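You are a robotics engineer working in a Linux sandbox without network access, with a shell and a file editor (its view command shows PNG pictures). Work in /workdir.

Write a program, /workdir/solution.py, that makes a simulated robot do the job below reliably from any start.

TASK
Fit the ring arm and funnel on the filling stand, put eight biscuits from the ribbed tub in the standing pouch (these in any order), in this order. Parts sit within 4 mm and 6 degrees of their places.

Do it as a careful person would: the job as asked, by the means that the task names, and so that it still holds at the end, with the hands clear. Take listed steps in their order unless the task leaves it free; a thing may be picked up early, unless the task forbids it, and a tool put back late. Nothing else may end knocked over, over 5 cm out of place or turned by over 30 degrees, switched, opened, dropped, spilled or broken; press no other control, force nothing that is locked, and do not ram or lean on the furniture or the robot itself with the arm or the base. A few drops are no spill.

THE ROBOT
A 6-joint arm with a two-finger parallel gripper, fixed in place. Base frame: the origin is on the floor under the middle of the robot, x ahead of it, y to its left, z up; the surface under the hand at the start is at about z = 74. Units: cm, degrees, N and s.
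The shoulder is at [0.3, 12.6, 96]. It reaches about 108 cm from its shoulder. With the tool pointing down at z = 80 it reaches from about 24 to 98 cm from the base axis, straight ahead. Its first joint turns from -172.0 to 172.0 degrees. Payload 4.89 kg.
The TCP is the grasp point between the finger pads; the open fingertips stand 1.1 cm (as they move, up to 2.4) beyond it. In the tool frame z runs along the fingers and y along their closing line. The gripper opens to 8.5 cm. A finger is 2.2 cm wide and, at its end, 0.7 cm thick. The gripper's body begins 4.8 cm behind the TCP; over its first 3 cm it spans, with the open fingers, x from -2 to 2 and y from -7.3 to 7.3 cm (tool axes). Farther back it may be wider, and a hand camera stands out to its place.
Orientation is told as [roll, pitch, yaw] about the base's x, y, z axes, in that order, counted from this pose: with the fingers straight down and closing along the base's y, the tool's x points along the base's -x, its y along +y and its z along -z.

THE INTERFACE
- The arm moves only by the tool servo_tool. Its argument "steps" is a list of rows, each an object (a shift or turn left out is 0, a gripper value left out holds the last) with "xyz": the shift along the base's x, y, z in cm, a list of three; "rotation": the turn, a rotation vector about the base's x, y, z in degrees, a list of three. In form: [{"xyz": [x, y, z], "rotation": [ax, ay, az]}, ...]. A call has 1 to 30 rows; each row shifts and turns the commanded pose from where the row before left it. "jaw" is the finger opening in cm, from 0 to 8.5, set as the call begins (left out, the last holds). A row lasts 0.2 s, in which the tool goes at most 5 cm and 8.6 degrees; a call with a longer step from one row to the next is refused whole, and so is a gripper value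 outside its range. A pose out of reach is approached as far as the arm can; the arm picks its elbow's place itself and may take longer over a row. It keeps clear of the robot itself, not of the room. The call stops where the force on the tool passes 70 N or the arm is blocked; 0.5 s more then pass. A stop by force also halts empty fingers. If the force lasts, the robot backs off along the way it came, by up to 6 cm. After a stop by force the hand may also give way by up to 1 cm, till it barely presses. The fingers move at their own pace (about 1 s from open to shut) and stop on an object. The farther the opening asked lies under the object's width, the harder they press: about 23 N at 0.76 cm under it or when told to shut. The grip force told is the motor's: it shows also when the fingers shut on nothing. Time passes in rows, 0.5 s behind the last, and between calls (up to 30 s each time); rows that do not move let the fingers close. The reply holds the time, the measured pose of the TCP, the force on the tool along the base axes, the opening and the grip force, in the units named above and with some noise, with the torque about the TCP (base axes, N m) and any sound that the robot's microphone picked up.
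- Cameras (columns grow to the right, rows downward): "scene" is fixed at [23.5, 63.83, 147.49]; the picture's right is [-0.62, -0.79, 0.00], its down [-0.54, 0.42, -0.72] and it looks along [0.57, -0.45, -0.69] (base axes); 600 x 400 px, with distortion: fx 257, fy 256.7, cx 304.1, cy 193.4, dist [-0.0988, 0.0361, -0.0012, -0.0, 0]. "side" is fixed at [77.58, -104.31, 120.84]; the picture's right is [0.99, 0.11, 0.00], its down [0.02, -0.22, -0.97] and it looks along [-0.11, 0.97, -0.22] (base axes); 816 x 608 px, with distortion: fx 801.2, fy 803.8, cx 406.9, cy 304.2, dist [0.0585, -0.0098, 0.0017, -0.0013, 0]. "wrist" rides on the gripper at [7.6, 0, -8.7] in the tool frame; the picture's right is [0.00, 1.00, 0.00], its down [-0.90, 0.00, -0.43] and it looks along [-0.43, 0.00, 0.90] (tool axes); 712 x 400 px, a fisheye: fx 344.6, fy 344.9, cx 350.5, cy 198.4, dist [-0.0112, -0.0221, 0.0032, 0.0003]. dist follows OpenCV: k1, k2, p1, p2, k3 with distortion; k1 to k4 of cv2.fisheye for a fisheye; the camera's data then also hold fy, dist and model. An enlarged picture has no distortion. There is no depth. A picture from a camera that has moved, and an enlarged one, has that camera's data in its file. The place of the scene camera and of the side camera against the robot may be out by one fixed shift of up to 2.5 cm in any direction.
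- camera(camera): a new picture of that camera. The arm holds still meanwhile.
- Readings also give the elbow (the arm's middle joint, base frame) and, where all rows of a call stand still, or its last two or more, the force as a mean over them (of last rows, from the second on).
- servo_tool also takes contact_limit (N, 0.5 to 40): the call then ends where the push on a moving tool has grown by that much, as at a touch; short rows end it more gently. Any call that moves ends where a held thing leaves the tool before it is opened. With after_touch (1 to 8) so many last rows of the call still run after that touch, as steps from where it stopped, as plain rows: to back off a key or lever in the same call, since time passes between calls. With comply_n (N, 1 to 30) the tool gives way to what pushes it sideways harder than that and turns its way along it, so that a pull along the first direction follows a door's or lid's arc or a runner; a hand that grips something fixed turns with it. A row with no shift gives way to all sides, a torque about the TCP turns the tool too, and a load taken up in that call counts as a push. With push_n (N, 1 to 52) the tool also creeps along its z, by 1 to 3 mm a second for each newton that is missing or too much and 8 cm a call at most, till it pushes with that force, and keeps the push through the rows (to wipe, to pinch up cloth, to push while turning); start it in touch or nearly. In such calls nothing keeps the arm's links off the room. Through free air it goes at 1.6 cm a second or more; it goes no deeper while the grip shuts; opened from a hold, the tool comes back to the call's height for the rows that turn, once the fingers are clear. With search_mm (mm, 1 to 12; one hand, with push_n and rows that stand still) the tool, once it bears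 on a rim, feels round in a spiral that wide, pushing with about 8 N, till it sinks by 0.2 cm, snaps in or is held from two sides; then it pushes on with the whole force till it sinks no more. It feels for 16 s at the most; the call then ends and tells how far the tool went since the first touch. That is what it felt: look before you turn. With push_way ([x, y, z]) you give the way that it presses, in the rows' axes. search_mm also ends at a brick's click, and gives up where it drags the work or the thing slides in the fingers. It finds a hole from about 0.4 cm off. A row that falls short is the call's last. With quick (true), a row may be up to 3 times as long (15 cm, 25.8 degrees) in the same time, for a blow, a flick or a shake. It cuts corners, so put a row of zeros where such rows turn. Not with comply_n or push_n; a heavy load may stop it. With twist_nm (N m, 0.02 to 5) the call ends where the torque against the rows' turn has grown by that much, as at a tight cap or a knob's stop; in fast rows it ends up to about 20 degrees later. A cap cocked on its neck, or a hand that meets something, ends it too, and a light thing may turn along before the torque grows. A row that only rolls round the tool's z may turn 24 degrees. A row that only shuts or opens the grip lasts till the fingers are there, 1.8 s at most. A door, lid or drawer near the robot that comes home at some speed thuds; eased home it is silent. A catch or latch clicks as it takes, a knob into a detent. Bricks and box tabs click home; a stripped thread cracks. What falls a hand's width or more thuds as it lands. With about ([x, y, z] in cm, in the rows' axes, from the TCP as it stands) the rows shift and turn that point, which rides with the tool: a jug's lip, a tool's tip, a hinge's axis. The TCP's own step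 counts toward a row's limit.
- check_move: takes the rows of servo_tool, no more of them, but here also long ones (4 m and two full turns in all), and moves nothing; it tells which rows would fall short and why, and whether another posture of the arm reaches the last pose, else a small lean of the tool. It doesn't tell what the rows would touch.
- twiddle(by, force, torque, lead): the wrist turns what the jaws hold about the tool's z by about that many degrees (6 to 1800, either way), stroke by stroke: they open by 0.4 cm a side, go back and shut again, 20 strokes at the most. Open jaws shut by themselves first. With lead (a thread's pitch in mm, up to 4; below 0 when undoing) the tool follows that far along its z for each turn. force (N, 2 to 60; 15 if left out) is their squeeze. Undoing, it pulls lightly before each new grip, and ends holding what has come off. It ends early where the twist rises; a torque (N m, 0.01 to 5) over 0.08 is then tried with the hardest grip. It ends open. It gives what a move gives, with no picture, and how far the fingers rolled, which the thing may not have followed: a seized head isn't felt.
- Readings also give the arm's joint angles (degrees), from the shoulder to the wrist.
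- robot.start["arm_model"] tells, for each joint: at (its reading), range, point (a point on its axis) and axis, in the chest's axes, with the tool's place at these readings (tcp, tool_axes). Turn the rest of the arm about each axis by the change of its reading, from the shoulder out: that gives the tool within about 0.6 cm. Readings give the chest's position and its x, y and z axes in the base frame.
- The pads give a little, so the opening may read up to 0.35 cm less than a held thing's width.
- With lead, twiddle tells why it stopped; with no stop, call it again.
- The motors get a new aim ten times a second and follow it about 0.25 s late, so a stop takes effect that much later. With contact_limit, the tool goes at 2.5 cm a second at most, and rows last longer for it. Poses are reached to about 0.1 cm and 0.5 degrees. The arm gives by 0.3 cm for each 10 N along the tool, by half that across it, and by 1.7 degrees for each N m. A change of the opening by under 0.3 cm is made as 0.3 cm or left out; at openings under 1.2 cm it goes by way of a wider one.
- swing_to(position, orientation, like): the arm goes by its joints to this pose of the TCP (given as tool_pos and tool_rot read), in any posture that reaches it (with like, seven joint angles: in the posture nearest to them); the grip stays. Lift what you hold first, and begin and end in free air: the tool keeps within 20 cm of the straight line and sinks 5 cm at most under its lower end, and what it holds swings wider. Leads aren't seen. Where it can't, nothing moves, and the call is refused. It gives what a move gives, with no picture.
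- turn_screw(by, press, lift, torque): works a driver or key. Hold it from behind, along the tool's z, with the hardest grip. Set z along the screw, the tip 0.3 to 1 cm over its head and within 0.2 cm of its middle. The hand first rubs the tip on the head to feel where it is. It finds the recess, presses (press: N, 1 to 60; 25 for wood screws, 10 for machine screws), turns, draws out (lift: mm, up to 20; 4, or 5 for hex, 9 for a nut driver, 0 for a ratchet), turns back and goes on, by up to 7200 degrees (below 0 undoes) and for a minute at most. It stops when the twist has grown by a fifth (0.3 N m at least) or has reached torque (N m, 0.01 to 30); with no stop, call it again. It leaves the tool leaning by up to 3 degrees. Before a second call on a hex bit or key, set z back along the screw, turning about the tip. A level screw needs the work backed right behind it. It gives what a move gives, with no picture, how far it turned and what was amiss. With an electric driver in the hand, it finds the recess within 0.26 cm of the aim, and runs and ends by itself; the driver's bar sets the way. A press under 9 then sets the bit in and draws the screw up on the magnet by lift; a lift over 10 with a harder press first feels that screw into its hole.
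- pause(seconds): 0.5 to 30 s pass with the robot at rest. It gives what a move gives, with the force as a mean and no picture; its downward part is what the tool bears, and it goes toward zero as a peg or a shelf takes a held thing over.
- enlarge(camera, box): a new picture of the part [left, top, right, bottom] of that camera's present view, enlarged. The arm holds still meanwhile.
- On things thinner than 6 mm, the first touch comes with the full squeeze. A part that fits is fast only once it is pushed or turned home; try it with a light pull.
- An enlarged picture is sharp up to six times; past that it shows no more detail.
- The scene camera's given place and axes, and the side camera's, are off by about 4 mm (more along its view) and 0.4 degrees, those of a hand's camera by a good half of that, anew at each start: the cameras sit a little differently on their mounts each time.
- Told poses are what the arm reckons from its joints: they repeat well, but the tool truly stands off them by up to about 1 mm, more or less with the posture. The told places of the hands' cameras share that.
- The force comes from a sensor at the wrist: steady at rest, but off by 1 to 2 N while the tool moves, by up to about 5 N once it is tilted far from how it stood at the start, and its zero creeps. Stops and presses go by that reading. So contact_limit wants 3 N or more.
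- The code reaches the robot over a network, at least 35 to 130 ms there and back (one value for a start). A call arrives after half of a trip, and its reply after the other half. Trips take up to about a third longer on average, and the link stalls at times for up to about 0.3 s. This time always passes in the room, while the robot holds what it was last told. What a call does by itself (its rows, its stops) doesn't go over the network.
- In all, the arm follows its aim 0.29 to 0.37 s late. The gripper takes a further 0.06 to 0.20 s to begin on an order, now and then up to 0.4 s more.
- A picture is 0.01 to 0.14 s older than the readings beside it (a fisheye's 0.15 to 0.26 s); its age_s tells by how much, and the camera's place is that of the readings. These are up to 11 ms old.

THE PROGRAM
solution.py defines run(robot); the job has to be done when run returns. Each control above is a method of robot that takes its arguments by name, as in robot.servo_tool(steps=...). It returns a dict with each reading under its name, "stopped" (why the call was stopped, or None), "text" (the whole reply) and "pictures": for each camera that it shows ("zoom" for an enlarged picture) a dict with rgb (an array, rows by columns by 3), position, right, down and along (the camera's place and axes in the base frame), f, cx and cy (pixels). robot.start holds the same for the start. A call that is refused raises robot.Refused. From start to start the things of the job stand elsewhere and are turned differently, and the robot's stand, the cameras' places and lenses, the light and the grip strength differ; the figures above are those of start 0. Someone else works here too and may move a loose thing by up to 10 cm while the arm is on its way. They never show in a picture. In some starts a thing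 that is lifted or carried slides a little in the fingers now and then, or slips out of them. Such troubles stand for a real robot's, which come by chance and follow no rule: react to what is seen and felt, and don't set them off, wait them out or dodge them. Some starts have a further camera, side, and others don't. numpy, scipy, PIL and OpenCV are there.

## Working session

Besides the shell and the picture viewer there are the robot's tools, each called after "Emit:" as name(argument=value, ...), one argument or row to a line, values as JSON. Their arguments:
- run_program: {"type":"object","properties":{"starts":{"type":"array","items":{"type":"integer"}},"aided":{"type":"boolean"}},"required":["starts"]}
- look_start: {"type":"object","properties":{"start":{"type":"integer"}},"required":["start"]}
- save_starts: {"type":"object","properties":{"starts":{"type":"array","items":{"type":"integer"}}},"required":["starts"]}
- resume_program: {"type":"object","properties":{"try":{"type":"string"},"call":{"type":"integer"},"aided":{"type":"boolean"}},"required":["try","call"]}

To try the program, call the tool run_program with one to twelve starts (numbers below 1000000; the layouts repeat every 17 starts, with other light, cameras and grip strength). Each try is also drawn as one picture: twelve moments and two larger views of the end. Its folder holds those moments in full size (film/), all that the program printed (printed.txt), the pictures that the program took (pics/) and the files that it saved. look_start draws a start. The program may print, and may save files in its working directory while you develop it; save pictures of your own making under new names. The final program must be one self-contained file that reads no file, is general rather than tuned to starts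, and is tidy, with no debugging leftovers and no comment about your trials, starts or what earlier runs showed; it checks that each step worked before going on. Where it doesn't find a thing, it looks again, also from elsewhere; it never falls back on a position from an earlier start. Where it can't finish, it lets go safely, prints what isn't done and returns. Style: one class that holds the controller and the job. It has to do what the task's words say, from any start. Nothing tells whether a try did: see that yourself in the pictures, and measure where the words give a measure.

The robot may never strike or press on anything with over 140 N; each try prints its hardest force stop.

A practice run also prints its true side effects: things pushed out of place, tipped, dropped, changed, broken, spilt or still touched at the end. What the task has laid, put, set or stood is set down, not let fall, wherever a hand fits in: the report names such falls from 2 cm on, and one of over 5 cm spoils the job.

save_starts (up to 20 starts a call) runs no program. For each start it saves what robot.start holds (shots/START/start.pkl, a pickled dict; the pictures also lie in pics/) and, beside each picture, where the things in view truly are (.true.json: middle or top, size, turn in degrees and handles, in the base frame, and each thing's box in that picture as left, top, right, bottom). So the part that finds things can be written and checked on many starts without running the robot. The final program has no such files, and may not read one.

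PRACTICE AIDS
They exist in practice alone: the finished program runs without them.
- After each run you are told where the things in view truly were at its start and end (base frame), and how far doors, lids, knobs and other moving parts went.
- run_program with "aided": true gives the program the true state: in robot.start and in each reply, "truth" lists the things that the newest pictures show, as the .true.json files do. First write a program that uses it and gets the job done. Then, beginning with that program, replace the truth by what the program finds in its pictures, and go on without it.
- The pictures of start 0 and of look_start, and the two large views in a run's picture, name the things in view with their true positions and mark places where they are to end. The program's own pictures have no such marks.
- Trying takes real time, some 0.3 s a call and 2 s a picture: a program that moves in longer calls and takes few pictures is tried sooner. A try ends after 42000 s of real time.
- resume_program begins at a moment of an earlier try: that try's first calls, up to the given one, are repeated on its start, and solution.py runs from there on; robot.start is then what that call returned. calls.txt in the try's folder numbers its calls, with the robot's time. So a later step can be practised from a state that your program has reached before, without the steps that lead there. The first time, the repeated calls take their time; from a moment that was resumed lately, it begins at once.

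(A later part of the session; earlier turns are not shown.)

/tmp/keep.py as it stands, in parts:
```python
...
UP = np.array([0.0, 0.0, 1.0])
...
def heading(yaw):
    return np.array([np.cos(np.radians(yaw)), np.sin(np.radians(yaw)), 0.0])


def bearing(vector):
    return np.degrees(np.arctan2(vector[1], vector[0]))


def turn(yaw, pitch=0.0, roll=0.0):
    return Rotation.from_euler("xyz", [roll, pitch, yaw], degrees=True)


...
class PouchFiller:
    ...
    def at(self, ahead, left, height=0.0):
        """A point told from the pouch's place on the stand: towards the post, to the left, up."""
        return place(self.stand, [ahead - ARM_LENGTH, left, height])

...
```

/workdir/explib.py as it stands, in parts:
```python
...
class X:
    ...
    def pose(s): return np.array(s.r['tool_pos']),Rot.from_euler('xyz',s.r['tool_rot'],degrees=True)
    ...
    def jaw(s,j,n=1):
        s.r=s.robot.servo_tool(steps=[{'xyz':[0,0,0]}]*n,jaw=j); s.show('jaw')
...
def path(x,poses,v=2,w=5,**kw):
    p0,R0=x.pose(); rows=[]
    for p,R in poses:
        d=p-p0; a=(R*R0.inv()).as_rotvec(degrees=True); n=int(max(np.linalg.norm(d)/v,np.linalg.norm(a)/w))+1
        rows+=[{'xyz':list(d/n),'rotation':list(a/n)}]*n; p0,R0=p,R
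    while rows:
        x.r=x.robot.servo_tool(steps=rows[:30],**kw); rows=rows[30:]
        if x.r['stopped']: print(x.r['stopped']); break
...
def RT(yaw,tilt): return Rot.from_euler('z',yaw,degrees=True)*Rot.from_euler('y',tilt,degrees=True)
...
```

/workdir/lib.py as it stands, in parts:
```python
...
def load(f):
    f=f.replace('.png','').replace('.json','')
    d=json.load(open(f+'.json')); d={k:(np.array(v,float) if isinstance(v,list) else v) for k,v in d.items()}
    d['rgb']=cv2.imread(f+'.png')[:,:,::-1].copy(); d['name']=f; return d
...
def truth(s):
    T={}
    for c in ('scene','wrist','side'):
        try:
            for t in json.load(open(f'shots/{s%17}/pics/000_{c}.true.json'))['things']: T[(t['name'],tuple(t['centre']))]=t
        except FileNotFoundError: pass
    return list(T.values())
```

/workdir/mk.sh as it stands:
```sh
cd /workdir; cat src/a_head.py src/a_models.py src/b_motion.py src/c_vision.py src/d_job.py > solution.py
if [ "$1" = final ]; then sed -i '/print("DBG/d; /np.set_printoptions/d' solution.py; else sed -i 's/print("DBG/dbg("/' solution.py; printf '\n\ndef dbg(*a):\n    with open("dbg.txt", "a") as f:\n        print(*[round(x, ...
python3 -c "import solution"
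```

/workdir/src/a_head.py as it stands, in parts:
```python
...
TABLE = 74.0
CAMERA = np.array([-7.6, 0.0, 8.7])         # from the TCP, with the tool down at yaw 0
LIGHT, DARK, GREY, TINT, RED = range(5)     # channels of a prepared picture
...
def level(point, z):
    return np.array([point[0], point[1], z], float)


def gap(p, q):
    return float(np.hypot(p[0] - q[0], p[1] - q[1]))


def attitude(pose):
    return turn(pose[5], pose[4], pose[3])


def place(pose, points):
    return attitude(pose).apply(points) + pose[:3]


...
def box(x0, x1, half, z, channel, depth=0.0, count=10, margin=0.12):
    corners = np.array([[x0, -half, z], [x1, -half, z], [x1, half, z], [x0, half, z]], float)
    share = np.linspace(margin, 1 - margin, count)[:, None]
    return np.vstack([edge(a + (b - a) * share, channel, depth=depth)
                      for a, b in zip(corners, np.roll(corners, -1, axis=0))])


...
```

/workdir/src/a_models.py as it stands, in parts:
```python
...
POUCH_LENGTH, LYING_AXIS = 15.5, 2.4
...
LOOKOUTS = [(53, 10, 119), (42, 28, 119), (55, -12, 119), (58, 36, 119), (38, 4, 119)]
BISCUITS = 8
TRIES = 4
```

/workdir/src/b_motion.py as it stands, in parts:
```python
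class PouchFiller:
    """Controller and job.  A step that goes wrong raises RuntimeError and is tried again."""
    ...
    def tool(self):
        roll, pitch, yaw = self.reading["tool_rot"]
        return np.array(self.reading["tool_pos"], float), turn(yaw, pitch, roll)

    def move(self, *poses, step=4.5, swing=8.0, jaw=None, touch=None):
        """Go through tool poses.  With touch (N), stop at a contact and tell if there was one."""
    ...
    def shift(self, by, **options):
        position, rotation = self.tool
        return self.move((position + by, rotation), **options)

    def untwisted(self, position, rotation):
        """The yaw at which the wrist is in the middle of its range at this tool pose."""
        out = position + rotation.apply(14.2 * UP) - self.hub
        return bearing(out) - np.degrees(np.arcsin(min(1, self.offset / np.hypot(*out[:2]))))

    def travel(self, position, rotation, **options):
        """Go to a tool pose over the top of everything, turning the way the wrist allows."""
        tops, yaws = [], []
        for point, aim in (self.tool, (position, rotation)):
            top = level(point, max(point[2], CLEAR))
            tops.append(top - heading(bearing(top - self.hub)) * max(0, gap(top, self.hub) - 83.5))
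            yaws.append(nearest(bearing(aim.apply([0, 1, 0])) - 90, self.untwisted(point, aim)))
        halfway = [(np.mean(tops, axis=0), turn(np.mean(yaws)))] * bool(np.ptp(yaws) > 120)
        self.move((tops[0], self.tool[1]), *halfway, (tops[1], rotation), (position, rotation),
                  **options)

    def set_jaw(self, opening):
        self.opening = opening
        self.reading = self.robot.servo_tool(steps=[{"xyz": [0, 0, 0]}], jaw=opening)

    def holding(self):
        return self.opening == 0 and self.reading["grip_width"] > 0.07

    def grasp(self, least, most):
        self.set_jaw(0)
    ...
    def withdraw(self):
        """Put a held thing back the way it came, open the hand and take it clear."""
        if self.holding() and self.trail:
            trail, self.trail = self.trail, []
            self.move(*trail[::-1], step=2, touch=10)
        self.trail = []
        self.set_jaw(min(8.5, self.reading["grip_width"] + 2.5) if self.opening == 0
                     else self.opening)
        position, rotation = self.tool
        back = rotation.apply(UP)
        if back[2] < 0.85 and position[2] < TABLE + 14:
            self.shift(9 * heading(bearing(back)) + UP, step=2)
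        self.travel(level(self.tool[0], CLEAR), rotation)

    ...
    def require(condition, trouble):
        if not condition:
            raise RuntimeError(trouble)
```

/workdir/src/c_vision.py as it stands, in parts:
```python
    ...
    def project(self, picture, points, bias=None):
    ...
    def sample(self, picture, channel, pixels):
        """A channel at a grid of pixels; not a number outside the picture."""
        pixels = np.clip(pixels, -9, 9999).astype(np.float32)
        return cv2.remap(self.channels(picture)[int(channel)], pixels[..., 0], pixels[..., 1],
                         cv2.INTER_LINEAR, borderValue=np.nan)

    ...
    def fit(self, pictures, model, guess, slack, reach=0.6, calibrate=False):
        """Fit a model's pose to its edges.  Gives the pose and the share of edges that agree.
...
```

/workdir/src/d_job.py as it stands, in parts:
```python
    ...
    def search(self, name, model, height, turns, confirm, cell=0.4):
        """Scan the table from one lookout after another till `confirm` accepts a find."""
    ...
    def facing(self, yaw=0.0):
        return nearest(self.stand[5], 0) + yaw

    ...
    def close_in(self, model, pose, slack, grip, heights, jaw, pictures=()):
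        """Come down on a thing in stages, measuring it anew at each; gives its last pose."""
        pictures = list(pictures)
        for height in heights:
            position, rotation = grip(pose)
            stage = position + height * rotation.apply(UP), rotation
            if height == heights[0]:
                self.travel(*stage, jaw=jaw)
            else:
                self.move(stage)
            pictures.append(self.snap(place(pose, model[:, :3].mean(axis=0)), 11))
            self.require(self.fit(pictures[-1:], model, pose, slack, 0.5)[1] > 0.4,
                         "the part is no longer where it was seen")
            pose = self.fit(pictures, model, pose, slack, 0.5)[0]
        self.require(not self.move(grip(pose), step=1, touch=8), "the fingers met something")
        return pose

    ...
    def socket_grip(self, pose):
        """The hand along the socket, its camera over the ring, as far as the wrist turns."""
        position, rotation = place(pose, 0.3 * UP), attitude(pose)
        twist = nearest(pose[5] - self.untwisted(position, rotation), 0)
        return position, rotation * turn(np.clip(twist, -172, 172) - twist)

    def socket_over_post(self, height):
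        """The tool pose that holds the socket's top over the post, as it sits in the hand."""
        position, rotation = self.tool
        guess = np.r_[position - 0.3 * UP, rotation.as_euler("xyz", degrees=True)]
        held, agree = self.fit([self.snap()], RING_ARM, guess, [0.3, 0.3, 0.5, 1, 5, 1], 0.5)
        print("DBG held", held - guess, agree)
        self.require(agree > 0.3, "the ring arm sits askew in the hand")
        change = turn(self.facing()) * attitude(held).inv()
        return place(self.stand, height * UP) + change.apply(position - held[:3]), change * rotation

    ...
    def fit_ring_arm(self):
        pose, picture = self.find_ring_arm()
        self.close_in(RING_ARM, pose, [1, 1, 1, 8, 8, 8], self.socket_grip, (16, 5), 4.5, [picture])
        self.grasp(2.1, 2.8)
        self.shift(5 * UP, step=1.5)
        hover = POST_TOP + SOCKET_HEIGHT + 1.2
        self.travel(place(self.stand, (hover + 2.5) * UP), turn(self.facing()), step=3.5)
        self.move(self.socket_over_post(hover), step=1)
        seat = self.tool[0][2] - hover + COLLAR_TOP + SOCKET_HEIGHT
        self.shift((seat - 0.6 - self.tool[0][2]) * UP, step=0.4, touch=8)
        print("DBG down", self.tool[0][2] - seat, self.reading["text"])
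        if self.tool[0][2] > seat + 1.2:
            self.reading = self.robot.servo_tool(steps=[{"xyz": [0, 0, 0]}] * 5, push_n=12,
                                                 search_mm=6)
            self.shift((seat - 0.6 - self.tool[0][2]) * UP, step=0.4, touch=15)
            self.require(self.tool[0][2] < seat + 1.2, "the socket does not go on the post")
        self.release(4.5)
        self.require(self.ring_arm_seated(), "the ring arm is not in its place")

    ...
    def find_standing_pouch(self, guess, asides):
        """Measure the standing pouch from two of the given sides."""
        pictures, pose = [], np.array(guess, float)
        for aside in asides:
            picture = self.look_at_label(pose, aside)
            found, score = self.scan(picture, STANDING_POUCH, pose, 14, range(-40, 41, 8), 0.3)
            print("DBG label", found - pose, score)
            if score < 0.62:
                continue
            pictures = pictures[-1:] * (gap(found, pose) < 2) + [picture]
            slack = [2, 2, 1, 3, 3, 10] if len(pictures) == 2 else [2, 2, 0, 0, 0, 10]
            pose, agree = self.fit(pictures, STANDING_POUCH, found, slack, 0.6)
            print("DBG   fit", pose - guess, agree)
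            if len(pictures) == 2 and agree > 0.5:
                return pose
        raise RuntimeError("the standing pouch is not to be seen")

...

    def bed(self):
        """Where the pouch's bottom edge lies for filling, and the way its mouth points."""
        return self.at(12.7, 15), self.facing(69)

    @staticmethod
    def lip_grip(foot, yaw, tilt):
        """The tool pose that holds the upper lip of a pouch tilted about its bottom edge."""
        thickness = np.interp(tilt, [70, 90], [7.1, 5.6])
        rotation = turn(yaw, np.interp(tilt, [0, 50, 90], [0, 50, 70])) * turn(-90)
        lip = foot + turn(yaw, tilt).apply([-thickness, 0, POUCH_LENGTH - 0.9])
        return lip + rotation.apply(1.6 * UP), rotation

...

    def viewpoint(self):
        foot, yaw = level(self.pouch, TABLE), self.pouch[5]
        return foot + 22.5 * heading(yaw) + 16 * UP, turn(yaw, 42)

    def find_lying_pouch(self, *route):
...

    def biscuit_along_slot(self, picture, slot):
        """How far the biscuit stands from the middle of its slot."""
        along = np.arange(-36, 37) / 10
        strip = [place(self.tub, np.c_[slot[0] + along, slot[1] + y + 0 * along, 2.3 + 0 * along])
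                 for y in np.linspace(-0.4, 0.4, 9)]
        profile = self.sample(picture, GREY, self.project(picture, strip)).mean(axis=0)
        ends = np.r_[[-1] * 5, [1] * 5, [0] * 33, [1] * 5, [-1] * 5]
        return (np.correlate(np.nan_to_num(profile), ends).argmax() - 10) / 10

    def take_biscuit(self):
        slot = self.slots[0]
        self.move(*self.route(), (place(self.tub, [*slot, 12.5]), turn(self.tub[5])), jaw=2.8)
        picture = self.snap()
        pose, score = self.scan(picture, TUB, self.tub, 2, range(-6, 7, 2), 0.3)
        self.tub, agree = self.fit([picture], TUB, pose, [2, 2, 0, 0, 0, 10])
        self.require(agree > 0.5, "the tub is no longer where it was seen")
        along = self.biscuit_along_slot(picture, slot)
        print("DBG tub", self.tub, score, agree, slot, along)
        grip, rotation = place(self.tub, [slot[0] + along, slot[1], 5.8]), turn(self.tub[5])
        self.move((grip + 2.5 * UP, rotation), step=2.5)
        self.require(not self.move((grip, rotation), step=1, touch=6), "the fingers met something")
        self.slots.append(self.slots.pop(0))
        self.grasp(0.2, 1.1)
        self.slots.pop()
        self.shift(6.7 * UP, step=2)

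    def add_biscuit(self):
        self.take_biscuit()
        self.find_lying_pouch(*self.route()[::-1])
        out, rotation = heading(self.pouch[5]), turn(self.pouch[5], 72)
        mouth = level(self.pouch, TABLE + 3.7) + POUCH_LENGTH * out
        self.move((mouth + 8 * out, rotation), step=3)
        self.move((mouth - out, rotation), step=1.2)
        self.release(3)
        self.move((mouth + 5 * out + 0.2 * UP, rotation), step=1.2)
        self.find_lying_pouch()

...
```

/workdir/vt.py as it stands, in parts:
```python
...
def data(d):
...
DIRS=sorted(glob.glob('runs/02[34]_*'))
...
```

View /workdir/v/a.jpg

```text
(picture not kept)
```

```bash
cd /workdir; cat > ik.py <<'E'
import pickle,numpy as np
from solution import *
M=pickle.load(open('shots/0/start.pkl','rb'))['arm_model']; P=np.array(M['point']); 
L1=np.hypot(41.63,np.linalg.norm((P[3]-P[1])[:2]@[.909,.4167])); L2=np.hypot((P[4]-P[3])[:2]@[.909,.4167],.65); D5=(P[6]-P[5])[:2]@[.909,.4167]; D6=42.28-18.07; OFF=13.4
def stretch(p,R):
    """share of the full stretch of upper arm and forearm"""
    up=R.apply(UP); w=p+up*D6-[6,0,96]; q1=bearing(w)-np.degrees(np.arcsin(OFF/np.hypot(*w[:2]))); lat=heading(q1+90)
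    a5=np.cross(lat,up); a5/=np.linalg.norm(a5); e=w-lat*OFF-a5*D5
    return np.linalg.norm(e)-(L1+L2)
if __name__=='__main__':
    from lib import truth
    print(L1,L2,D5,D6,stretch(np.array([98,0,80.]),turn(0)))
    A=heading(45);B=heading(135)
    Cs=sorted({tuple(t['centre'][:2]) for s in range(17) for t in truth(s) if t['name']=='standing pouch'}); print(Cs)
    for a,b,Y,pit,out in ((12.7,15,114,72,8),(12.7,13.5,114,72,8),(12.7,15,114,72,6.5),(12.7,15,114,60,6),(12.7,15,135,72,7),(12.7,15,150,72,7),(12.7,15,135,60,6),(12.7,15,114,50,5)):
        print(a,b,Y,pit,out,np.array([stretch(np.r_[C,77.7]+A*a+B*b+heading(Y)*(15.5+out),turn(Y,pit)) for C in Cs]).round(1))
E
python3 ik.py; cp solution.py /tmp/keep.py; cat explib.py > solution.py; cat >> solution.py <<'E'
def run(robot):
    x=X(robot); x.show=lambda t='':None
    T=np.array([83.87,-.73,74]); R=RT(-54.49,0); at=lambda a,b,z:T+R.apply([a,b,z])
    def st(tag):
        r=x.r; print(tag,r['grip_width'],r['finger_force'],r['contact_force'],r.get('heard'),r['stopped'])
    for (a,b),j in (((-3.3,-6.1),.35),((-3.1,-2.03),.25),((-4,2.03),.15),((-4.1,6.1),0)):
        path(x,[(at(a,b,9),R),(at(a,b,5.8),R)],v=1,jaw=2.8); x.jaw(j); st(f'jaw {j}'); x.r=robot.pause(seconds=.5); st(' ')
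        path(x,[(at(a,b,9),R)],v=1); st('  up')
        print([t for t in robot.camera(camera='wrist')['truth'] if t['name']=='biscuit' and (t['centre'][2]>77 or len(t)>7)])
        path(x,[(at(a,b,5.9),R)],v=1); x.jaw(2.8); path(x,[(at(a,b,9),R)])
E
```

```text
42.497319746647364 39.19777070764562 10.000448999999998 24.21 -0.26172283080333614
[(60.8, 12.7), (60.8, 19.8), (64.3, 16.3), (67.9, 5.7), (67.9, 12.7), (67.9, 19.8), (71.4, 9.2), (71.4, 16.3), (71.4, 23.3), (75.0, 19.8), (78.5, 16.3)]
12.7 15 114 72 8 [-5.7  1.1 -1.  -9.5 -2.9  3.7 -4.6  1.9  8.4  6.8  5.2]
12.7 13.5 114 72 8 [ -6.4   0.5  -1.6 -10.   -3.5   3.2  -5.1   1.4   7.9   6.3   4.8]
12.7 15 114 72 6.5 [ -6.8   0.   -2.1 -10.5  -4.    2.7  -5.6   0.9   7.4   5.8   4.3]
12.7 15 114 60 6 [-10.8  -4.   -6.  -14.1  -7.7  -1.2  -9.1  -2.8   3.6   2.1   0.9]
12.7 15 135 72 7 [-22.8 -15.4 -18.3 -28.  -21.1 -13.9 -23.3 -16.4  -9.4 -11.8 -13.7]
12.7 15 150 72 7 [-35.5 -28.5 -31.  -37.6 -32.5 -26.4 -32.9 -27.7 -21.8 -22.9 -23.3]
12.7 15 135 60 6 [-25.8 -18.8 -21.2 -29.8 -23.3 -16.6 -24.9 -18.5 -11.9 -13.7 -15.1]
12.7 15 114 50 5 [-14.1  -7.5  -9.2 -16.8 -10.7  -4.3 -11.8  -5.7   0.5  -0.7  -1.7]
```

Emit:
resume_program(
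  try="025_start30",
  call=90,
  aided=true,
)

```text
start 30: the program ran to its end; ended at 204 s after 32 calls; force stops 0; side effects: fill biscuit broken; fill biscuit broken; fill pouch was pushed out of place; picture: runs/026_start30/film.png
truly, at the start (base frame, cm): ring arm middle [49.5, 20.6, 76.4], turned -27.0 degrees; wide funnel middle [71.5, 45.6, 78.3], turned 56.0 degrees; biscuit middle [80.5, -6.8, 76.3], turned -64.0 degrees; standing pouch middle [71.4, 16.3, 82.0]; biscuit middle [83.1, 3.3, 76.3], turned -64.0 degrees; biscuit middle [86.9, 4.9, 76.4], turned -53.0 degrees; biscuit middle [90.3, 0.2, 76.3], turned -64.0 degrees; biscuit middle [87.5, -2.7, 76.3], turned -53.0 degrees; biscuit middle [84.2, -5.0, 76.3], turned -53.0 degrees; biscuit middle [80.4, 0.3, 76.4], turned -53.0 degrees; biscuit middle [77.1, -1.9, 76.3], turned -53.0 degrees
truly, at the end (base frame, cm): ring arm middle [73.3, 18.1, 95.2], turned -45.0 degrees; wide funnel middle [71.4, 16.3, 95.2], turned 56.0 degrees; biscuit middle [77.1, -2.0, 76.3], turned -53.0 degrees; standing pouch middle [66.7, 42.8, 76.8]; biscuit middle [80.4, 0.3, 76.4], turned -52.0 degrees; biscuit middle [83.1, 3.3, 76.3], turned -65.0 degrees; biscuit middle [86.9, 4.8, 76.4], turned -51.0 degrees; biscuit middle [87.5, -2.7, 76.3], turned -53.0 degrees; biscuit middle [84.2, -5.0, 76.3], turned -53.0 degrees; biscuit middle [80.5, -6.8, 76.3], turned -64.0 degrees; biscuit middle [90.3, 0.2, 76.3], turned -64.0 degrees; ribbed tub middle [84.0, -0.9, 75.1], turned -54.0 degrees; leaflet middle [100.4, 24.8, 87.3], turned -56.0 degrees; ring rest middle [51.9, 21.9, 75.0], turned -38.0 degrees; tea towel middle [109.9, -28.7, 76.3], its own corners [[107.1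, -17.1, 77.4], [100.3, -26.5, 74.1], [112.8, -32.5, 79.8], [121.2, -26.4, 74.5]], 26% lying open
truly, parts that move: light switch rocker turns from -7 (shut) to 7 (open) degrees: 7 at the start, 7 to 7 on the way, 7 at the end
jaw 0.35 0.51 10.0 [-0.6, 0.8, 0.3] None None
  0.51 10.1 [-0.7, 1.0, 0.1] None None
  up 0.51 10.3 [-0.5, 1.0, -0.1] None None
[{'name': 'biscuit', 'centre': [77.3, -1.9, 79.5], 'size': [4.6, 4.0, 0.8], 'yaw': -56.0, 'tilt': 96, 'foot_top_z': [77.4, 81.7]}]
jaw 0.25 0.54 14.9 [-0.4, 1.3, 0.7] None None
  0.54 15.1 [-0.4, 1.4, 0.9] None None
  up 0.54 14.8 [0.0, 1.1, -0.1] None None
[{'name': 'biscuit', 'centre': [80.6, 0.4, 79.6], 'size': [4.8, 4.3, 0.8], 'yaw': -50.0, 'tilt': 95, 'foot_top_z': [77.3, 82.0]}]
jaw 0.15 0.44 37.3 [-0.4, 0.8, 0.2] None None
  0.41 36.8 [-0.2, 0.8, 0.3] None None
  up 0.41 37.0 [-0.5, 0.7, -0.2] None None
[{'name': 'biscuit', 'centre': [83.3, 3.5, 79.6], 'size': [4.2, 4.5, 0.7], 'yaw': -57.0, 'tilt': 94, 'foot_top_z': [76.7, 82.5]}]
jaw 0 0.48 38.1 [-0.4, 0.7, 0.4] None None
  0.48 37.6 [-0.2, 0.7, 0.6] None None
  up 0.48 37.4 [0.2, 0.6, 0.6] None None
[{'name': 'biscuit', 'centre': [87.2, 5.0, 79.6], 'size': [4.8, 4.3, 0.8], 'yaw': -52.0, 'tilt': 93, 'foot_top_z': [77.2, 82.0]}]
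```

```bash
cd /workdir; cat > t5.py <<'E'
from vt import *
import pickle
v=V(); B=pickle.load(open('cal.pkl','rb'))
TUB=np.vstack([box(-7.6,7.6,9.3,1.9,GREY,0,12,.2),box(-6,6,7.45,1.2,DARK,0,6,.1)])
SL=[(x,y) for x in(-3.2,3.2) for y in(-6.1,-2.03,2.03,6.1)]; TR=[-.1,.07,-.82,.06,-.57,.14,.16,-.56]
def along(p,u,x,y):
    xs=np.arange(-33,34)*.1
    g=np.stack(np.meshgrid(x+xs,y+np.linspace(-.8,.8,33),[2.3],indexing='ij'),-1)[:,:,0]; px=v.project(p,place(u,g.reshape(-1,3)).reshape(g.shape))
    pr=(v.sample(p,LIGHT,px)+v.sample(p,GREY,px)).max(1); pr=np.minimum(pr,np.median(pr))
    c=np.correlate(pr,np.hanning(57)[5:-5]**.5); return (c.argmax()-10)*.1
for d in DIRS:
    D,T=data(d); v.bias=B[d][6:]; t=T['ribbed tub']; p=D['tub2']
    u,q=v.fit([p],TUB,np.r_[t['centre'][:2],74,0,0,t['yaw']],[2,2,0,0,0,10],.6)
    print(np.array([along(p,u,*s)-t for s,t in zip(SL,TR)]).round(1))
v.bias=np.zeros(6)
for d,g in (('025_start30',[83.87,-.73,74,0,0,-54.5]),('025_start31',[87.44,2.43,74,0,0,-60])):
    p=load(sorted(glob.glob(f'runs/{d}/pics/*wrist.png'))[-1]); u,q=v.fit([p],TUB,g,[2,2,0,0,0,10],.6); print(np.array([along(p,u,*s)-t for s,t in zip(SL,TR)]).round(1))
E
python3 t5.py; python3 - <<'E'
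from ik import *
A=heading(45);B=heading(135)
for C in [(60.8, 12.7), (60.8, 19.8), (67.9, 5.7), (67.9, 19.8), (71.4, 16.3), (71.4, 23.3), (75.0, 19.8), (78.5, 16.3)]:
    F=np.r_[C,74]+A*12.7+B*15
    Y=next(Y for Y in range(114,150) if stretch(F+heading(Y)*23+UP*3.7,turn(Y,72))<-3); U=heading(Y)
    lip,R=PouchFiller.lip_grip(F,Y,90); p=F+U*14.5+UP*3.7; w=p+turn(Y,72).apply(UP)*D6-[6,0,96]; q1=bearing(w)-np.degrees(np.arcsin(OFF/np.hypot(*w[:2])))
    o=[stretch(F+U*22.5+UP*16,turn(Y,42)),stretch(F+U*22.5+UP*24,turn(Y,42)),stretch(lip+5*U+3*UP,R),max(stretch(F+U*23+UP*(16-12.3*s),turn(Y,42+30*s)) for s in np.linspace(0,1,9))]
    for a in (185,225):
        R=turn(Y+a-180,42); q=F-1.3*U+UP*31.2-23*heading(Y+a)-R.apply(CAMERA); o+=[stretch(q,R),stretch(level(q,104),R)]
    print(C,Y,round(q1+90),np.round(o,1))
E
```

```text
[-0.9  0.9  0.2 -0.2 -0.4 -1.1  0.8  1.6]
[-0.9 -1.1 -0.1  0.   0.4  0.9  0.8 -0.4]
[-0.9 -1.  -0.1 -0.5 -0.   0.9  0.8  1.6]
[-0.9 -1.  -0.1 -0.3  0.2  0.9  0.8 -0.4]
[-0.9 -1.   0.  -0.6 -0.3  0.4  0.8 -0.4]
[-0.9 -1.   0.1 -0.4 -0.3  0.9  0.8  1.6]
[-0.9 -1.   0.  -0.5 -0.3  0.8  0.8  1.6]
[-0.9 -1.   0.1  0.7 -0.3  0.8  0.8  1.6]
[-0.8 -1.  -0.1 -0.5 -0.3  0.4  0.8 -0.4]
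[-0.9 -1.  -0.1 -0.4 -0.3  0.9  0.8  1.6]
[-0.9  0.9  0.  -0.5 -0.4  0.4  0.8 -0.4]
[-0.8 -1.   0.  -0.3 -0.3  0.9  0.8  1.6]
[-0.9 -1.1  0.4  0.4 -0.4  0.8 -1.1  1.6]
[-0.9 -1.   0.2  0.5 -0.4 -1.1 -0.7  1.6]Traceback (most recent call last):
  File "<stdin>", line 2, in <module>
NameError: name 'heading' is not defined
```

```bash
cd /workdir; sh mk.sh; python3 - <<'E'
import cv2,numpy as np,glob
o=[]
for f,b in (('runs/025_start30/pics/113_wrist.png',(315,115,385,305)),(sorted(glob.glob('runs/025_start31/pics/*wrist.png'))[-1],(315,115,385,305)),('runs/025_start30/pics/122_zoom.png',(320,490,390,680))):
    im=cv2.resize(cv2.imread(f)[b[1]:b[3],b[0]:b[2]],None,fx=3,fy=3,interpolation=cv2.INTER_CUBIC); g=cv2.GaussianBlur(im.astype(np.float32),(0,0),2); g=np.log((g[...,0]+8)/(g[...,2]+8))
    o+=[(255*(im/255)**.7).astype(np.uint8),cv2.cvtColor(np.clip((g+1.2)*200,0,255).astype(np.uint8),cv2.COLOR_GRAY2BGR)]
cv2.imwrite('v/a.jpg',np.hstack(o))
from ik import *
A=heading(45);B=heading(135)
for C in [(60.8, 12.7), (60.8, 19.8), (67.9, 5.7), (67.9, 19.8), (71.4, 16.3), (71.4, 23.3), (75.0, 19.8), (78.5, 16.3)]:
    F=np.r_[C,74]+A*12.7+B*15
    Y=next(Y for Y in range(114,150) if stretch(F+heading(Y)*23+UP*3.7,turn(Y,72))<-3); U=heading(Y)
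    lip,R=PouchFiller.lip_grip(F,Y,90); p=F+U*14.5+UP*3.7; w=p+turn(Y,72).apply(UP)*D6-[6,0,96]; q1=bearing(w)-np.degrees(np.arcsin(OFF/np.hypot(*w[:2])))
    o=[stretch(F+U*22.5+UP*16,turn(Y,42)),stretch(F+U*22.5+UP*24,turn(Y,42)),stretch(lip+5*U+3*UP,R),max(stretch(F+U*23+UP*(16-12.3*s),turn(Y,42+30*s)) for s in np.linspace(0,1,9))]
    for a in (185,225):
        R=turn(Y+a-180,42); q=F-1.3*U+UP*31.2-23*heading(Y+a)-R.apply(CAMERA); o+=[stretch(q,R),stretch(level(q,104),R)]
    print(C,Y,round(q1+90),np.round(o,1))
E
```

```text
(60.8, 12.7) 114 140 [-13.  -10.7  -8.1  -6.1 -15.7 -12.  -42.7 -38.1]
(60.8, 19.8) 120 145 [-10.1  -7.9  -5.3  -3.4 -12.9  -9.4 -40.1 -35.8]
(67.9, 5.7) 114 133 [-15.5 -13.3 -11.7  -9.8 -18.4 -14.8 -45.7 -41.2]
(67.9, 19.8) 123 141 [ -9.   -7.   -5.2  -3.4 -12.   -8.7 -39.3 -35.4]
(71.4, 16.3) 120 137 [ -8.5  -6.5  -4.9  -3.1 -11.5  -8.2 -38.8 -34.9]
(71.4, 23.3) 129 142 [ -8.3  -6.4  -5.5  -3.9 -11.3  -8.2 -38.1 -34.5]
(75.0, 19.8) 126 138 [ -7.7  -5.8  -5.1  -3.4 -10.7  -7.6 -37.4 -33.8]
(78.5, 16.3) 124 134 [ -7.4  -5.6  -5.2  -3.6 -10.5  -7.4 -36.9 -33.4]
```

View /workdir/v/a.jpg

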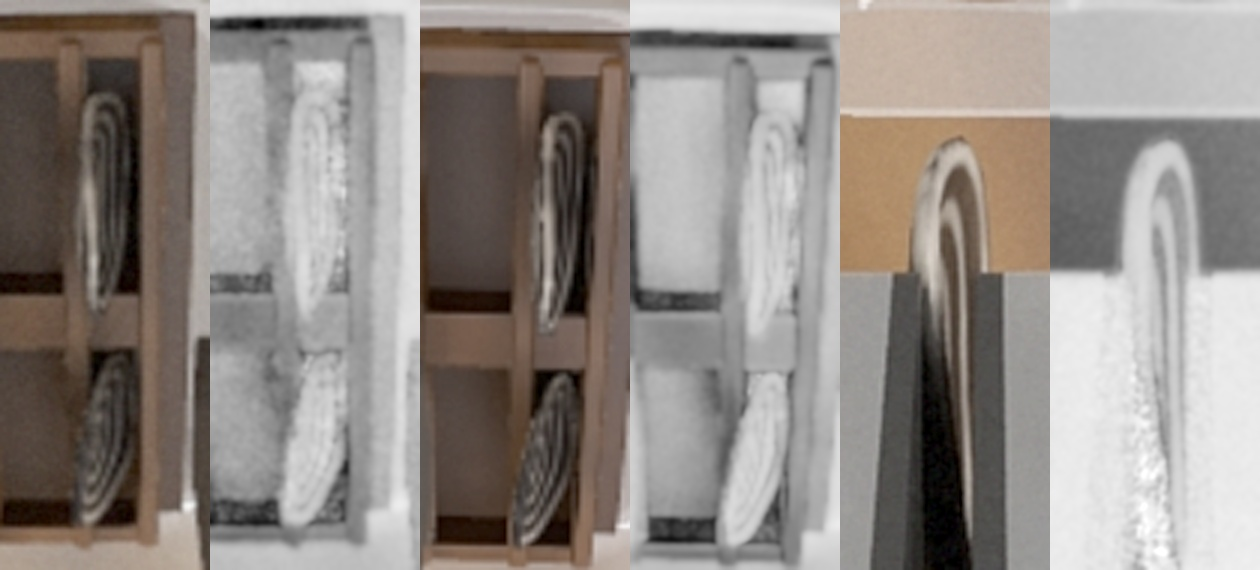

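```bash
cd /workdir; cat > ed.py <<'E'
import re
def sub(f,a,b,n=1):
    f='/workdir/src/'+f+'.py'; s=open(f).read(); assert s.count(a)>=1,(f,a); assert n==0 or s.count(a)==n,(f,a,s.count(a)); open(f,'w').write(s.replace(a,b))
def meth(f,name,new):
    f='/workdir/src/'+f+'.py'; s=open(f).read()
    m=re.search(r'(    @\w+\n)?    def '+name+r'\(.*?(?=\n    (@|def |# ---)|\n\ndef |\Z)',s,re.S); assert m,name
    open(f,'w').write(s[:m.start()]+(new.strip('\n')+'\n' if new else '')+s[m.end()+(0 if new else 1):])
E
python3 - <<'E'
from ed import *
meth('d_job','biscuit_along_slot','''
    def biscuit_along_slot(self, picture, slot):
        """How far the biscuit stands from its slot's middle; its far end shows against a wall."""
        along = np.arange(9, 35) / 10
        strip = [place(self.tub, np.c_[slot[0] + along, slot[1] + y + 0 * along, 2.3 + 0 * along])
                 for y in np.linspace(-0.7, 0.5, 13)]
        grey = np.sort(self.sample(picture, GREY, self.project(picture, strip)), axis=0)[-3]
        return along[2 + np.nan_to_num(grey[:-4] - grey[4:]).argmax()] - 2.4
''')
sub('b_motion','14.2 * UP','24.2 * UP')
sub('b_motion','''    def travel(self''','''    def spare_reach(self, position, rotation):
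        """How far the arm is from its full stretch at this tool pose."""
        up, side = rotation.apply(UP), heading(self.untwisted(position, rotation) + 90)
        link = np.cross(side, up)
        wrist = position + 24.2 * up - self.offset * side - 10 * link / np.linalg.norm(link)
        return 81.7 - np.linalg.norm(wrist - self.hub)

    def travel(self''')
sub('b_motion','''            tops.append(top - heading(bearing(top - self.hub)) * max(0, gap(top, self.hub) - 83.5))
''','''            excess = max(0, 2 - self.spare_reach(top, aim))
            tops.append(top - 1.2 * excess * heading(bearing(top - self.hub)))
''')
meth('b_motion','holding','''
    def holding(self):
        return self.opening < 1 and self.reading["grip_width"] > self.opening + 0.07
''')
meth('b_motion','grasp','''
    def grasp(self, least, most, opening=0):
        self.set_jaw(opening)
        width = self.reading["grip_width"]
        print("DBG grasp", width, self.reading["finger_force"])
        self.require(least < width < most, f"the fingers closed to {width:.2f} cm")
        self.trail = [self.tool]
''')
sub('b_motion','if self.opening == 0\n','if self.opening < 1\n')
sub('d_job','self.grasp(0.2, 1.1)','self.grasp(GENTLE + 0.07, 1.1, GENTLE)')
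sub('a_models','BISCUITS = 8\n','BISCUITS = 8\nGENTLE = 0.27                               # jaws told to shut would crack a biscuit\n')
meth('d_job','bed','''
    def bed(self):
        """Where the pouch's bottom edge lies for filling, and the way its mouth points."""
        foot, yaw = self.at(12.7, 15), self.facing(69)
        while (yaw < self.facing(90)
               and self.spare_reach(foot + 23 * heading(yaw) + 3.7 * UP, turn(yaw, 72)) < 3.5):
            yaw += 1
        return foot, yaw
''')
sub('d_job','place(pose, 0.3 * UP), attitude(pose)','place(pose, 0.7 * UP), attitude(pose)')
sub('d_job','position - 0.3 * UP, rotation.as','position - 0.7 * UP, rotation.as')
sub('d_job','''        self.require(not self.move(grip(pose), step=1, touch=8), "the fingers met something")
''','''        if self.move(grip(pose), step=1, touch=8):
            self.require(self.tool[0][2] < grip(pose)[0][2] + 0.5, "the fingers met something")
            self.shift(0.25 * UP)
''')
sub('d_job','''        print("DBG down", self.tool[0][2] - seat, self.reading["text"])
''','''        print("DBG down", self.tool[0][2] - seat)
        if self.tool[0][2] < seat + 4.5:
            self.shift((seat - 0.9 - self.tool[0][2]) * UP, step=0.3, touch=20)
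            print("DBG down", self.tool[0][2] - seat)
''')
sub('d_job','mouth + 8 * out','mouth + 7.5 * out')
sub('d_job','''        foot, yaw = level(self.pouch, TABLE), self.pouch[5]
        bed,''','''        foot, yaw = self.foot(), self.pouch[5]
        bed,''')
sub('d_job','mouth = level(self.pouch, TABLE + 3.7) + POUCH_LENGTH * out','mouth = self.foot() + 3.7 * UP + POUCH_LENGTH * out')
sub('d_job','''    def viewpoint(self):
        foot, yaw = level(self.pouch, TABLE), self.pouch[5]
        return foot + 22.5 * heading(yaw) + 16 * UP, turn(yaw, 42)
''','''    def foot(self):
        """Where the bottom edge of the lying pouch touches the table."""
        return level(place(self.pouch, [-0.6, 0, 0]), TABLE)

    def viewpoint(self):
        return self.foot() + 23 * heading(self.pouch[5]) + 16 * UP, turn(self.pouch[5], 42)
''')
sub('d_job','''        self.require(agree > 0.5, "the tub''','''        self.require(agree > 0.4, "the tub''')
sub('d_job','''            print("DBG label", found - pose, score)\n''','')
sub('d_job','"DBG   fit", pose - guess,','"DBG label", pose - guess, score,')
E
sh mk.sh
```

```text
(no output)
```

Emit:
run_program(
  starts=[28,30,32,33,35,42],
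)

```text
start 28: the program ran to its end; ended at 632 s after 320 calls; force stops 0; side effects: fill pouch was pushed out of place; picture: runs/027_start28/film.png
truly, at the start (base frame, cm): ring arm middle [50.3, 33.8, 76.4], turned -13.0 degrees; wide funnel middle [65.3, 50.9, 78.3], turned -144.0 degrees; biscuit middle [83.8, 9.1, 76.3], turned -69.0 degrees; standing pouch middle [71.4, 23.3, 82.0]; biscuit middle [87.7, 10.4, 76.4], turned -59.0 degrees; biscuit middle [84.0, 0.8, 76.3], turned -59.0 degrees; biscuit middle [90.6, 5.3, 76.3], turned -70.0 degrees; biscuit middle [77.3, 4.6, 76.3], turned -59.0 degrees; biscuit middle [80.2, -0.6, 76.3], turned -70.0 degrees; biscuit middle [87.5, 2.8, 76.3], turned -59.0 degrees; biscuit middle [80.8, 6.4, 76.4], turned -59.0 degrees; ring rest middle [50.3, 33.6, 75.0], turned -13.0 degrees
truly, at the end (base frame, cm): ring arm middle [73.3, 25.1, 95.2], turned -45.0 degrees; wide funnel middle [71.5, 23.3, 95.1], turned -145.0 degrees; biscuit middle [70.5, 45.6, 75.1], turned 31.0 degrees; standing pouch middle [68.7, 44.0, 81.2]; biscuit middle [70.4, 45.0, 74.3], turned -80.0 degrees; biscuit middle [66.9, 42.6, 74.4], turned -154.0 degrees; biscuit middle [65.9, 44.0, 76.1], turned 60.0 degrees; biscuit middle [67.4, 44.5, 75.6], turned -85.0 degrees; biscuit middle [71.0, 45.6, 76.1], turned 97.0 degrees; biscuit middle [68.3, 44.5, 75.3], turned -32.0 degrees; biscuit middle [68.6, 47.2, 76.1], turned -39.0 degrees; ring rest middle [50.3, 33.6, 75.0], turned -13.0 degrees
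truly, parts that move: light switch rocker turns from -7 (shut) to 7 (open) degrees: 7 at the start, 7 to 7 on the way, 7 at the end
put the pouch back: the standing pouch is not to be seen

start 30: the program ran to its end; ended at 602 s after 320 calls; force stops 0; side effects: fill biscuit broken; fill biscuit broken; fill biscuit broken; fill biscuit broken; fill pouch was pushed out of place; picture: runs/027_start30/film.png
truly, at the start (base frame, cm): ring arm middle [49.5, 20.6, 76.4], turned -27.0 degrees; wide funnel middle [71.5, 45.6, 78.3], turned 56.0 degrees; biscuit middle [80.5, -6.8, 76.3], turned -64.0 degrees; standing pouch middle [71.4, 16.3, 82.0]; biscuit middle [83.1, 3.3, 76.3], turned -64.0 degrees; biscuit middle [86.9, 4.9, 76.4], turned -53.0 degrees; biscuit middle [90.3, 0.2, 76.3], turned -64.0 degrees; biscuit middle [87.5, -2.7, 76.3], turned -53.0 degrees; biscuit middle [84.2, -5.0, 76.3], turned -53.0 degrees; biscuit middle [80.4, 0.3, 76.4], turned -53.0 degrees; biscuit middle [77.1, -1.9, 76.3], turned -53.0 degrees
truly, at the end (base frame, cm): ring arm middle [73.2, 18.1, 95.2], turned -45.0 degrees; wide funnel middle [71.4, 16.3, 95.2], turned 56.0 degrees; biscuit middle [67.4, 39.4, 76.4], turned 64.0 degrees; standing pouch middle [69.0, 36.9, 81.2]; biscuit middle [69.3, 37.2, 74.6], turned -87.0 degrees; biscuit middle [70.9, 38.2, 74.8], turned -73.0 degrees; biscuit middle [67.5, 38.8, 76.1], turned 32.0 degrees; biscuit middle [67.4, 36.1, 74.3], turned -109.0 degrees; biscuit middle [68.1, 38.6, 76.9], turned 95.0 degrees; biscuit middle [66.7, 35.3, 74.9], turned -116.0 degrees; biscuit middle [71.1, 40.4, 76.2], turned -16.0 degrees; ring rest middle [51.9, 21.9, 75.0], turned -38.0 degrees
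truly, parts that move: light switch rocker turns from -7 (shut) to 7 (open) degrees: 7 at the start, 7 to 7 on the way, 7 at the end
put the pouch back: the standing pouch is not to be seen

start 32: the program ran to its end; ended at 636 s after 332 calls; force stops 0; side effects: fill pouch was pushed out of place; picture: runs/027_start32/film.png
truly, at the start (base frame, cm): ring arm middle [30.9, 31.7, 75.5], turned -101.0 degrees; wide funnel middle [59.6, 45.0, 78.3], turned -55.0 degrees; biscuit middle [86.0, 5.1, 76.3], turned -66.0 degrees; standing pouch middle [60.8, 19.8, 82.0]; biscuit middle [76.0, -1.7, 76.3], turned -66.0 degrees; biscuit middle [78.9, 8.3, 76.3], turned -65.0 degrees; biscuit middle [79.8, 0.0, 76.3], turned -55.0 degrees; biscuit middle [83.1, 2.2, 76.3], turned -55.0 degrees; biscuit middle [72.7, 3.2, 76.3], turned -55.0 degrees; biscuit middle [82.7, 9.8, 76.4], turned -54.0 degrees; biscuit middle [76.1, 5.3, 76.4], turned -54.0 degrees
truly, at the end (base frame, cm): ring arm middle [62.7, 21.6, 95.2], turned -45.0 degrees; wide funnel middle [60.8, 19.7, 95.2], turned -56.0 degrees; biscuit middle [55.8, 39.3, 75.9], turned -91.0 degrees; standing pouch middle [58.0, 40.8, 81.2]; biscuit middle [56.9, 39.3, 75.3], turned -9.0 degrees; biscuit middle [60.3, 42.5, 74.8], turned 57.0 degrees; biscuit middle [58.4, 42.6, 75.5], turned 69.0 degrees; biscuit middle [59.0, 41.5, 74.3], turned -100.0 degrees; biscuit middle [56.1, 42.8, 76.2], turned 41.0 degrees; biscuit middle [56.9, 38.9, 74.7], turned -147.0 degrees; biscuit middle [57.5, 41.9, 76.3], turned -107.0 degrees; ring rest middle [40.0, 28.5, 75.0], turned -29.0 degrees
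truly, parts that move: light switch rocker turns from -7 (shut) to 7 (open) degrees: 7 at the start, 7 to 7 on the way, 7 at the end
put the pouch back: the standing pouch is not to be seen

start 33: the program ran to its end; ended at 583 s after 320 calls; force stops 0; side effects: fill pouch was pushed out of place; picture: runs/027_start33/film.png
truly, at the start (base frame, cm): ring arm middle [41.3, 26.2, 76.4], turned -47.0 degrees; wide funnel middle [59.0, 44.2, 78.3], turned -21.0 degrees; biscuit middle [81.4, -3.8, 76.3], turned -53.0 degrees; standing pouch middle [64.3, 16.3, 82.0]; biscuit middle [80.9, 3.7, 76.4], turned -53.0 degrees; biscuit middle [74.5, -8.0, 76.3], turned -64.0 degrees; biscuit middle [77.1, 2.1, 76.3], turned -64.0 degrees; biscuit middle [74.4, -0.9, 76.4], turned -53.0 degrees; biscuit middle [71.1, -3.1, 76.3], turned -53.0 degrees; biscuit middle [84.2, -1.0, 76.3], turned -64.0 degrees; biscuit middle [78.2, -6.2, 76.3], turned -53.0 degrees
truly, at the end (base frame, cm): ring arm middle [66.2, 18.1, 95.2], turned -45.0 degrees; wide funnel middle [64.4, 16.3, 95.2], turned -21.0 degrees; biscuit middle [59.0, 38.6, 76.3], turned -160.0 degrees; standing pouch middle [61.7, 37.1, 81.2]; biscuit middle [63.0, 39.3, 75.9], turned -155.0 degrees; biscuit middle [60.4, 38.9, 76.3], turned 174.0 degrees; biscuit middle [64.2, 40.3, 76.0], turned -4.0 degrees; biscuit middle [56.4, 42.5, 74.4], turned -156.0 degrees; biscuit middle [54.1, 46.3, 74.4], turned 47.0 degrees; biscuit middle [63.2, 37.1, 74.4], turned 40.0 degrees; biscuit middle [59.7, 35.4, 74.4], turned 131.0 degrees; ring rest middle [44.0, 29.6, 75.0], turned -72.0 degrees
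put the pouch back: the standing pouch is not to be seen

start 35: the program ran to its end; ended at 567 s after 304 calls; force stops 0; side effects: fill biscuit broken; fill biscuit broken; fill biscuit broken; fill biscuit broken; fill biscuit broken; fill pouch was pushed out of place; picture: runs/027_start35/film.png
truly, at the start (base frame, cm): ring arm middle [50.4, 25.6, 76.0], turned -164.0 degrees; wide funnel middle [67.1, 43.2, 78.3], turned 83.0 degrees; biscuit middle [85.5, 2.5, 76.3], turned -37.0 degrees; standing pouch middle [75.0, 19.8, 82.0]; biscuit middle [82.4, -4.9, 76.3], turned -27.0 degrees; biscuit middle [93.2, 2.9, 76.3], turned -38.0 degrees; biscuit middle [92.0, -0.9, 76.3], turned -27.0 degrees; biscuit middle [88.1, 5.6, 76.4], turned -26.0 degrees; biscuit middle [90.1, -4.5, 76.3], turned -27.0 degrees; biscuit middle [84.4, -1.5, 76.4], turned -26.0 degrees; biscuit middle [87.6, -7.7, 76.3], turned -38.0 degrees
truly, at the end (base frame, cm): ring arm middle [76.8, 21.6, 95.2], turned -45.0 degrees; wide funnel middle [75.0, 19.7, 95.2], turned 81.0 degrees; biscuit middle [70.6, 40.1, 76.3], turned -148.0 degrees; standing pouch middle [72.3, 40.3, 81.2]; biscuit middle [71.1, 43.1, 76.1], turned 87.0 degrees; biscuit middle [70.9, 41.6, 76.3], turned -143.0 degrees; biscuit middle [70.4, 42.1, 76.2], turned 35.0 degrees; biscuit middle [72.1, 41.8, 76.0], turned 60.0 degrees; biscuit middle [71.6, 38.4, 75.1], turned -26.0 degrees; biscuit middle [74.5, 41.3, 75.2], turned 55.0 degrees; biscuit middle [74.2, 43.6, 76.1], turned 14.0 degrees; ring rest middle [54.6, 27.8, 75.0], turned -45.0 degrees
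truly, parts that move: light switch rocker turns from -7 (shut) to 7 (open) degrees: 7 at the start, 7 to 7 on the way, 7 at the end
put the pouch back: the standing pouch is not to be seen

start 42: the program ran to its end; ended at 366 s after 204 calls; force stops 0; side effects: fill biscuit on the floor; fill biscuit broken; fill pouch was pushed out of place; picture: runs/027_start42/film.png
truly, at the start (base frame, cm): ring arm middle [59.8, 24.0, 76.1], turned -63.0 degrees; wide funnel middle [72.5, 39.5, 78.3], turned 153.0 degrees; biscuit middle [82.6, -1.5, 76.4], turned -54.0 degrees; standing pouch middle [78.5, 16.3, 82.0]; biscuit middle [79.2, -3.6, 76.3], turned -55.0 degrees; biscuit middle [89.2, 3.0, 76.4], turned -54.0 degrees; biscuit middle [82.5, -8.5, 76.3], turned -66.0 degrees; biscuit middle [92.4, -1.8, 76.3], turned -66.0 degrees; biscuit middle [86.2, -6.8, 76.3], turned -55.0 degrees; biscuit middle [89.6, -4.6, 76.3], turned -55.0 degrees; biscuit middle [85.4, 1.5, 76.3], turned -65.0 degrees; ring rest middle [57.5, 26.7, 75.0], turned -47.0 degrees
truly, at the end (base frame, cm): ring arm middle [80.3, 18.1, 95.2], turned -45.0 degrees; wide funnel middle [78.6, 16.3, 95.2], turned 151.0 degrees; biscuit middle [66.4, 52.0, 74.5], turned 121.0 degrees; standing pouch middle [63.0, 55.7, 75.7]; biscuit middle [62.0, 53.5, 74.4], turned 175.0 degrees; biscuit middle [66.3, 54.9, 74.5], turned 92.0 degrees; biscuit middle [56.9, 71.5, 0.4], turned -83.0 degrees; biscuit middle [92.4, -1.8, 76.3], turned -66.0 degrees; biscuit middle [86.2, -6.8, 76.3], turned -55.0 degrees; biscuit middle [89.6, -4.6, 76.3], turned -55.0 degrees; biscuit middle [82.5, -8.5, 76.3], turned -66.0 degrees; light switch rocker middle [80.2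, 73.2, 124.3], turned to 7.0 degrees (shut -7.0, open 7.0); ring rest middle [57.5, 26.7, 75.0], turned -47.0 degrees
truly, parts that move: light switch rocker turns from -7 (shut) to 7 (open) degrees: 7 at the start, 7 to 7 on the way, 7 at the end
fit the funnel: the part is no longer where it was seen
put biscuit 4 in: the lying pouch is not to be seen
```

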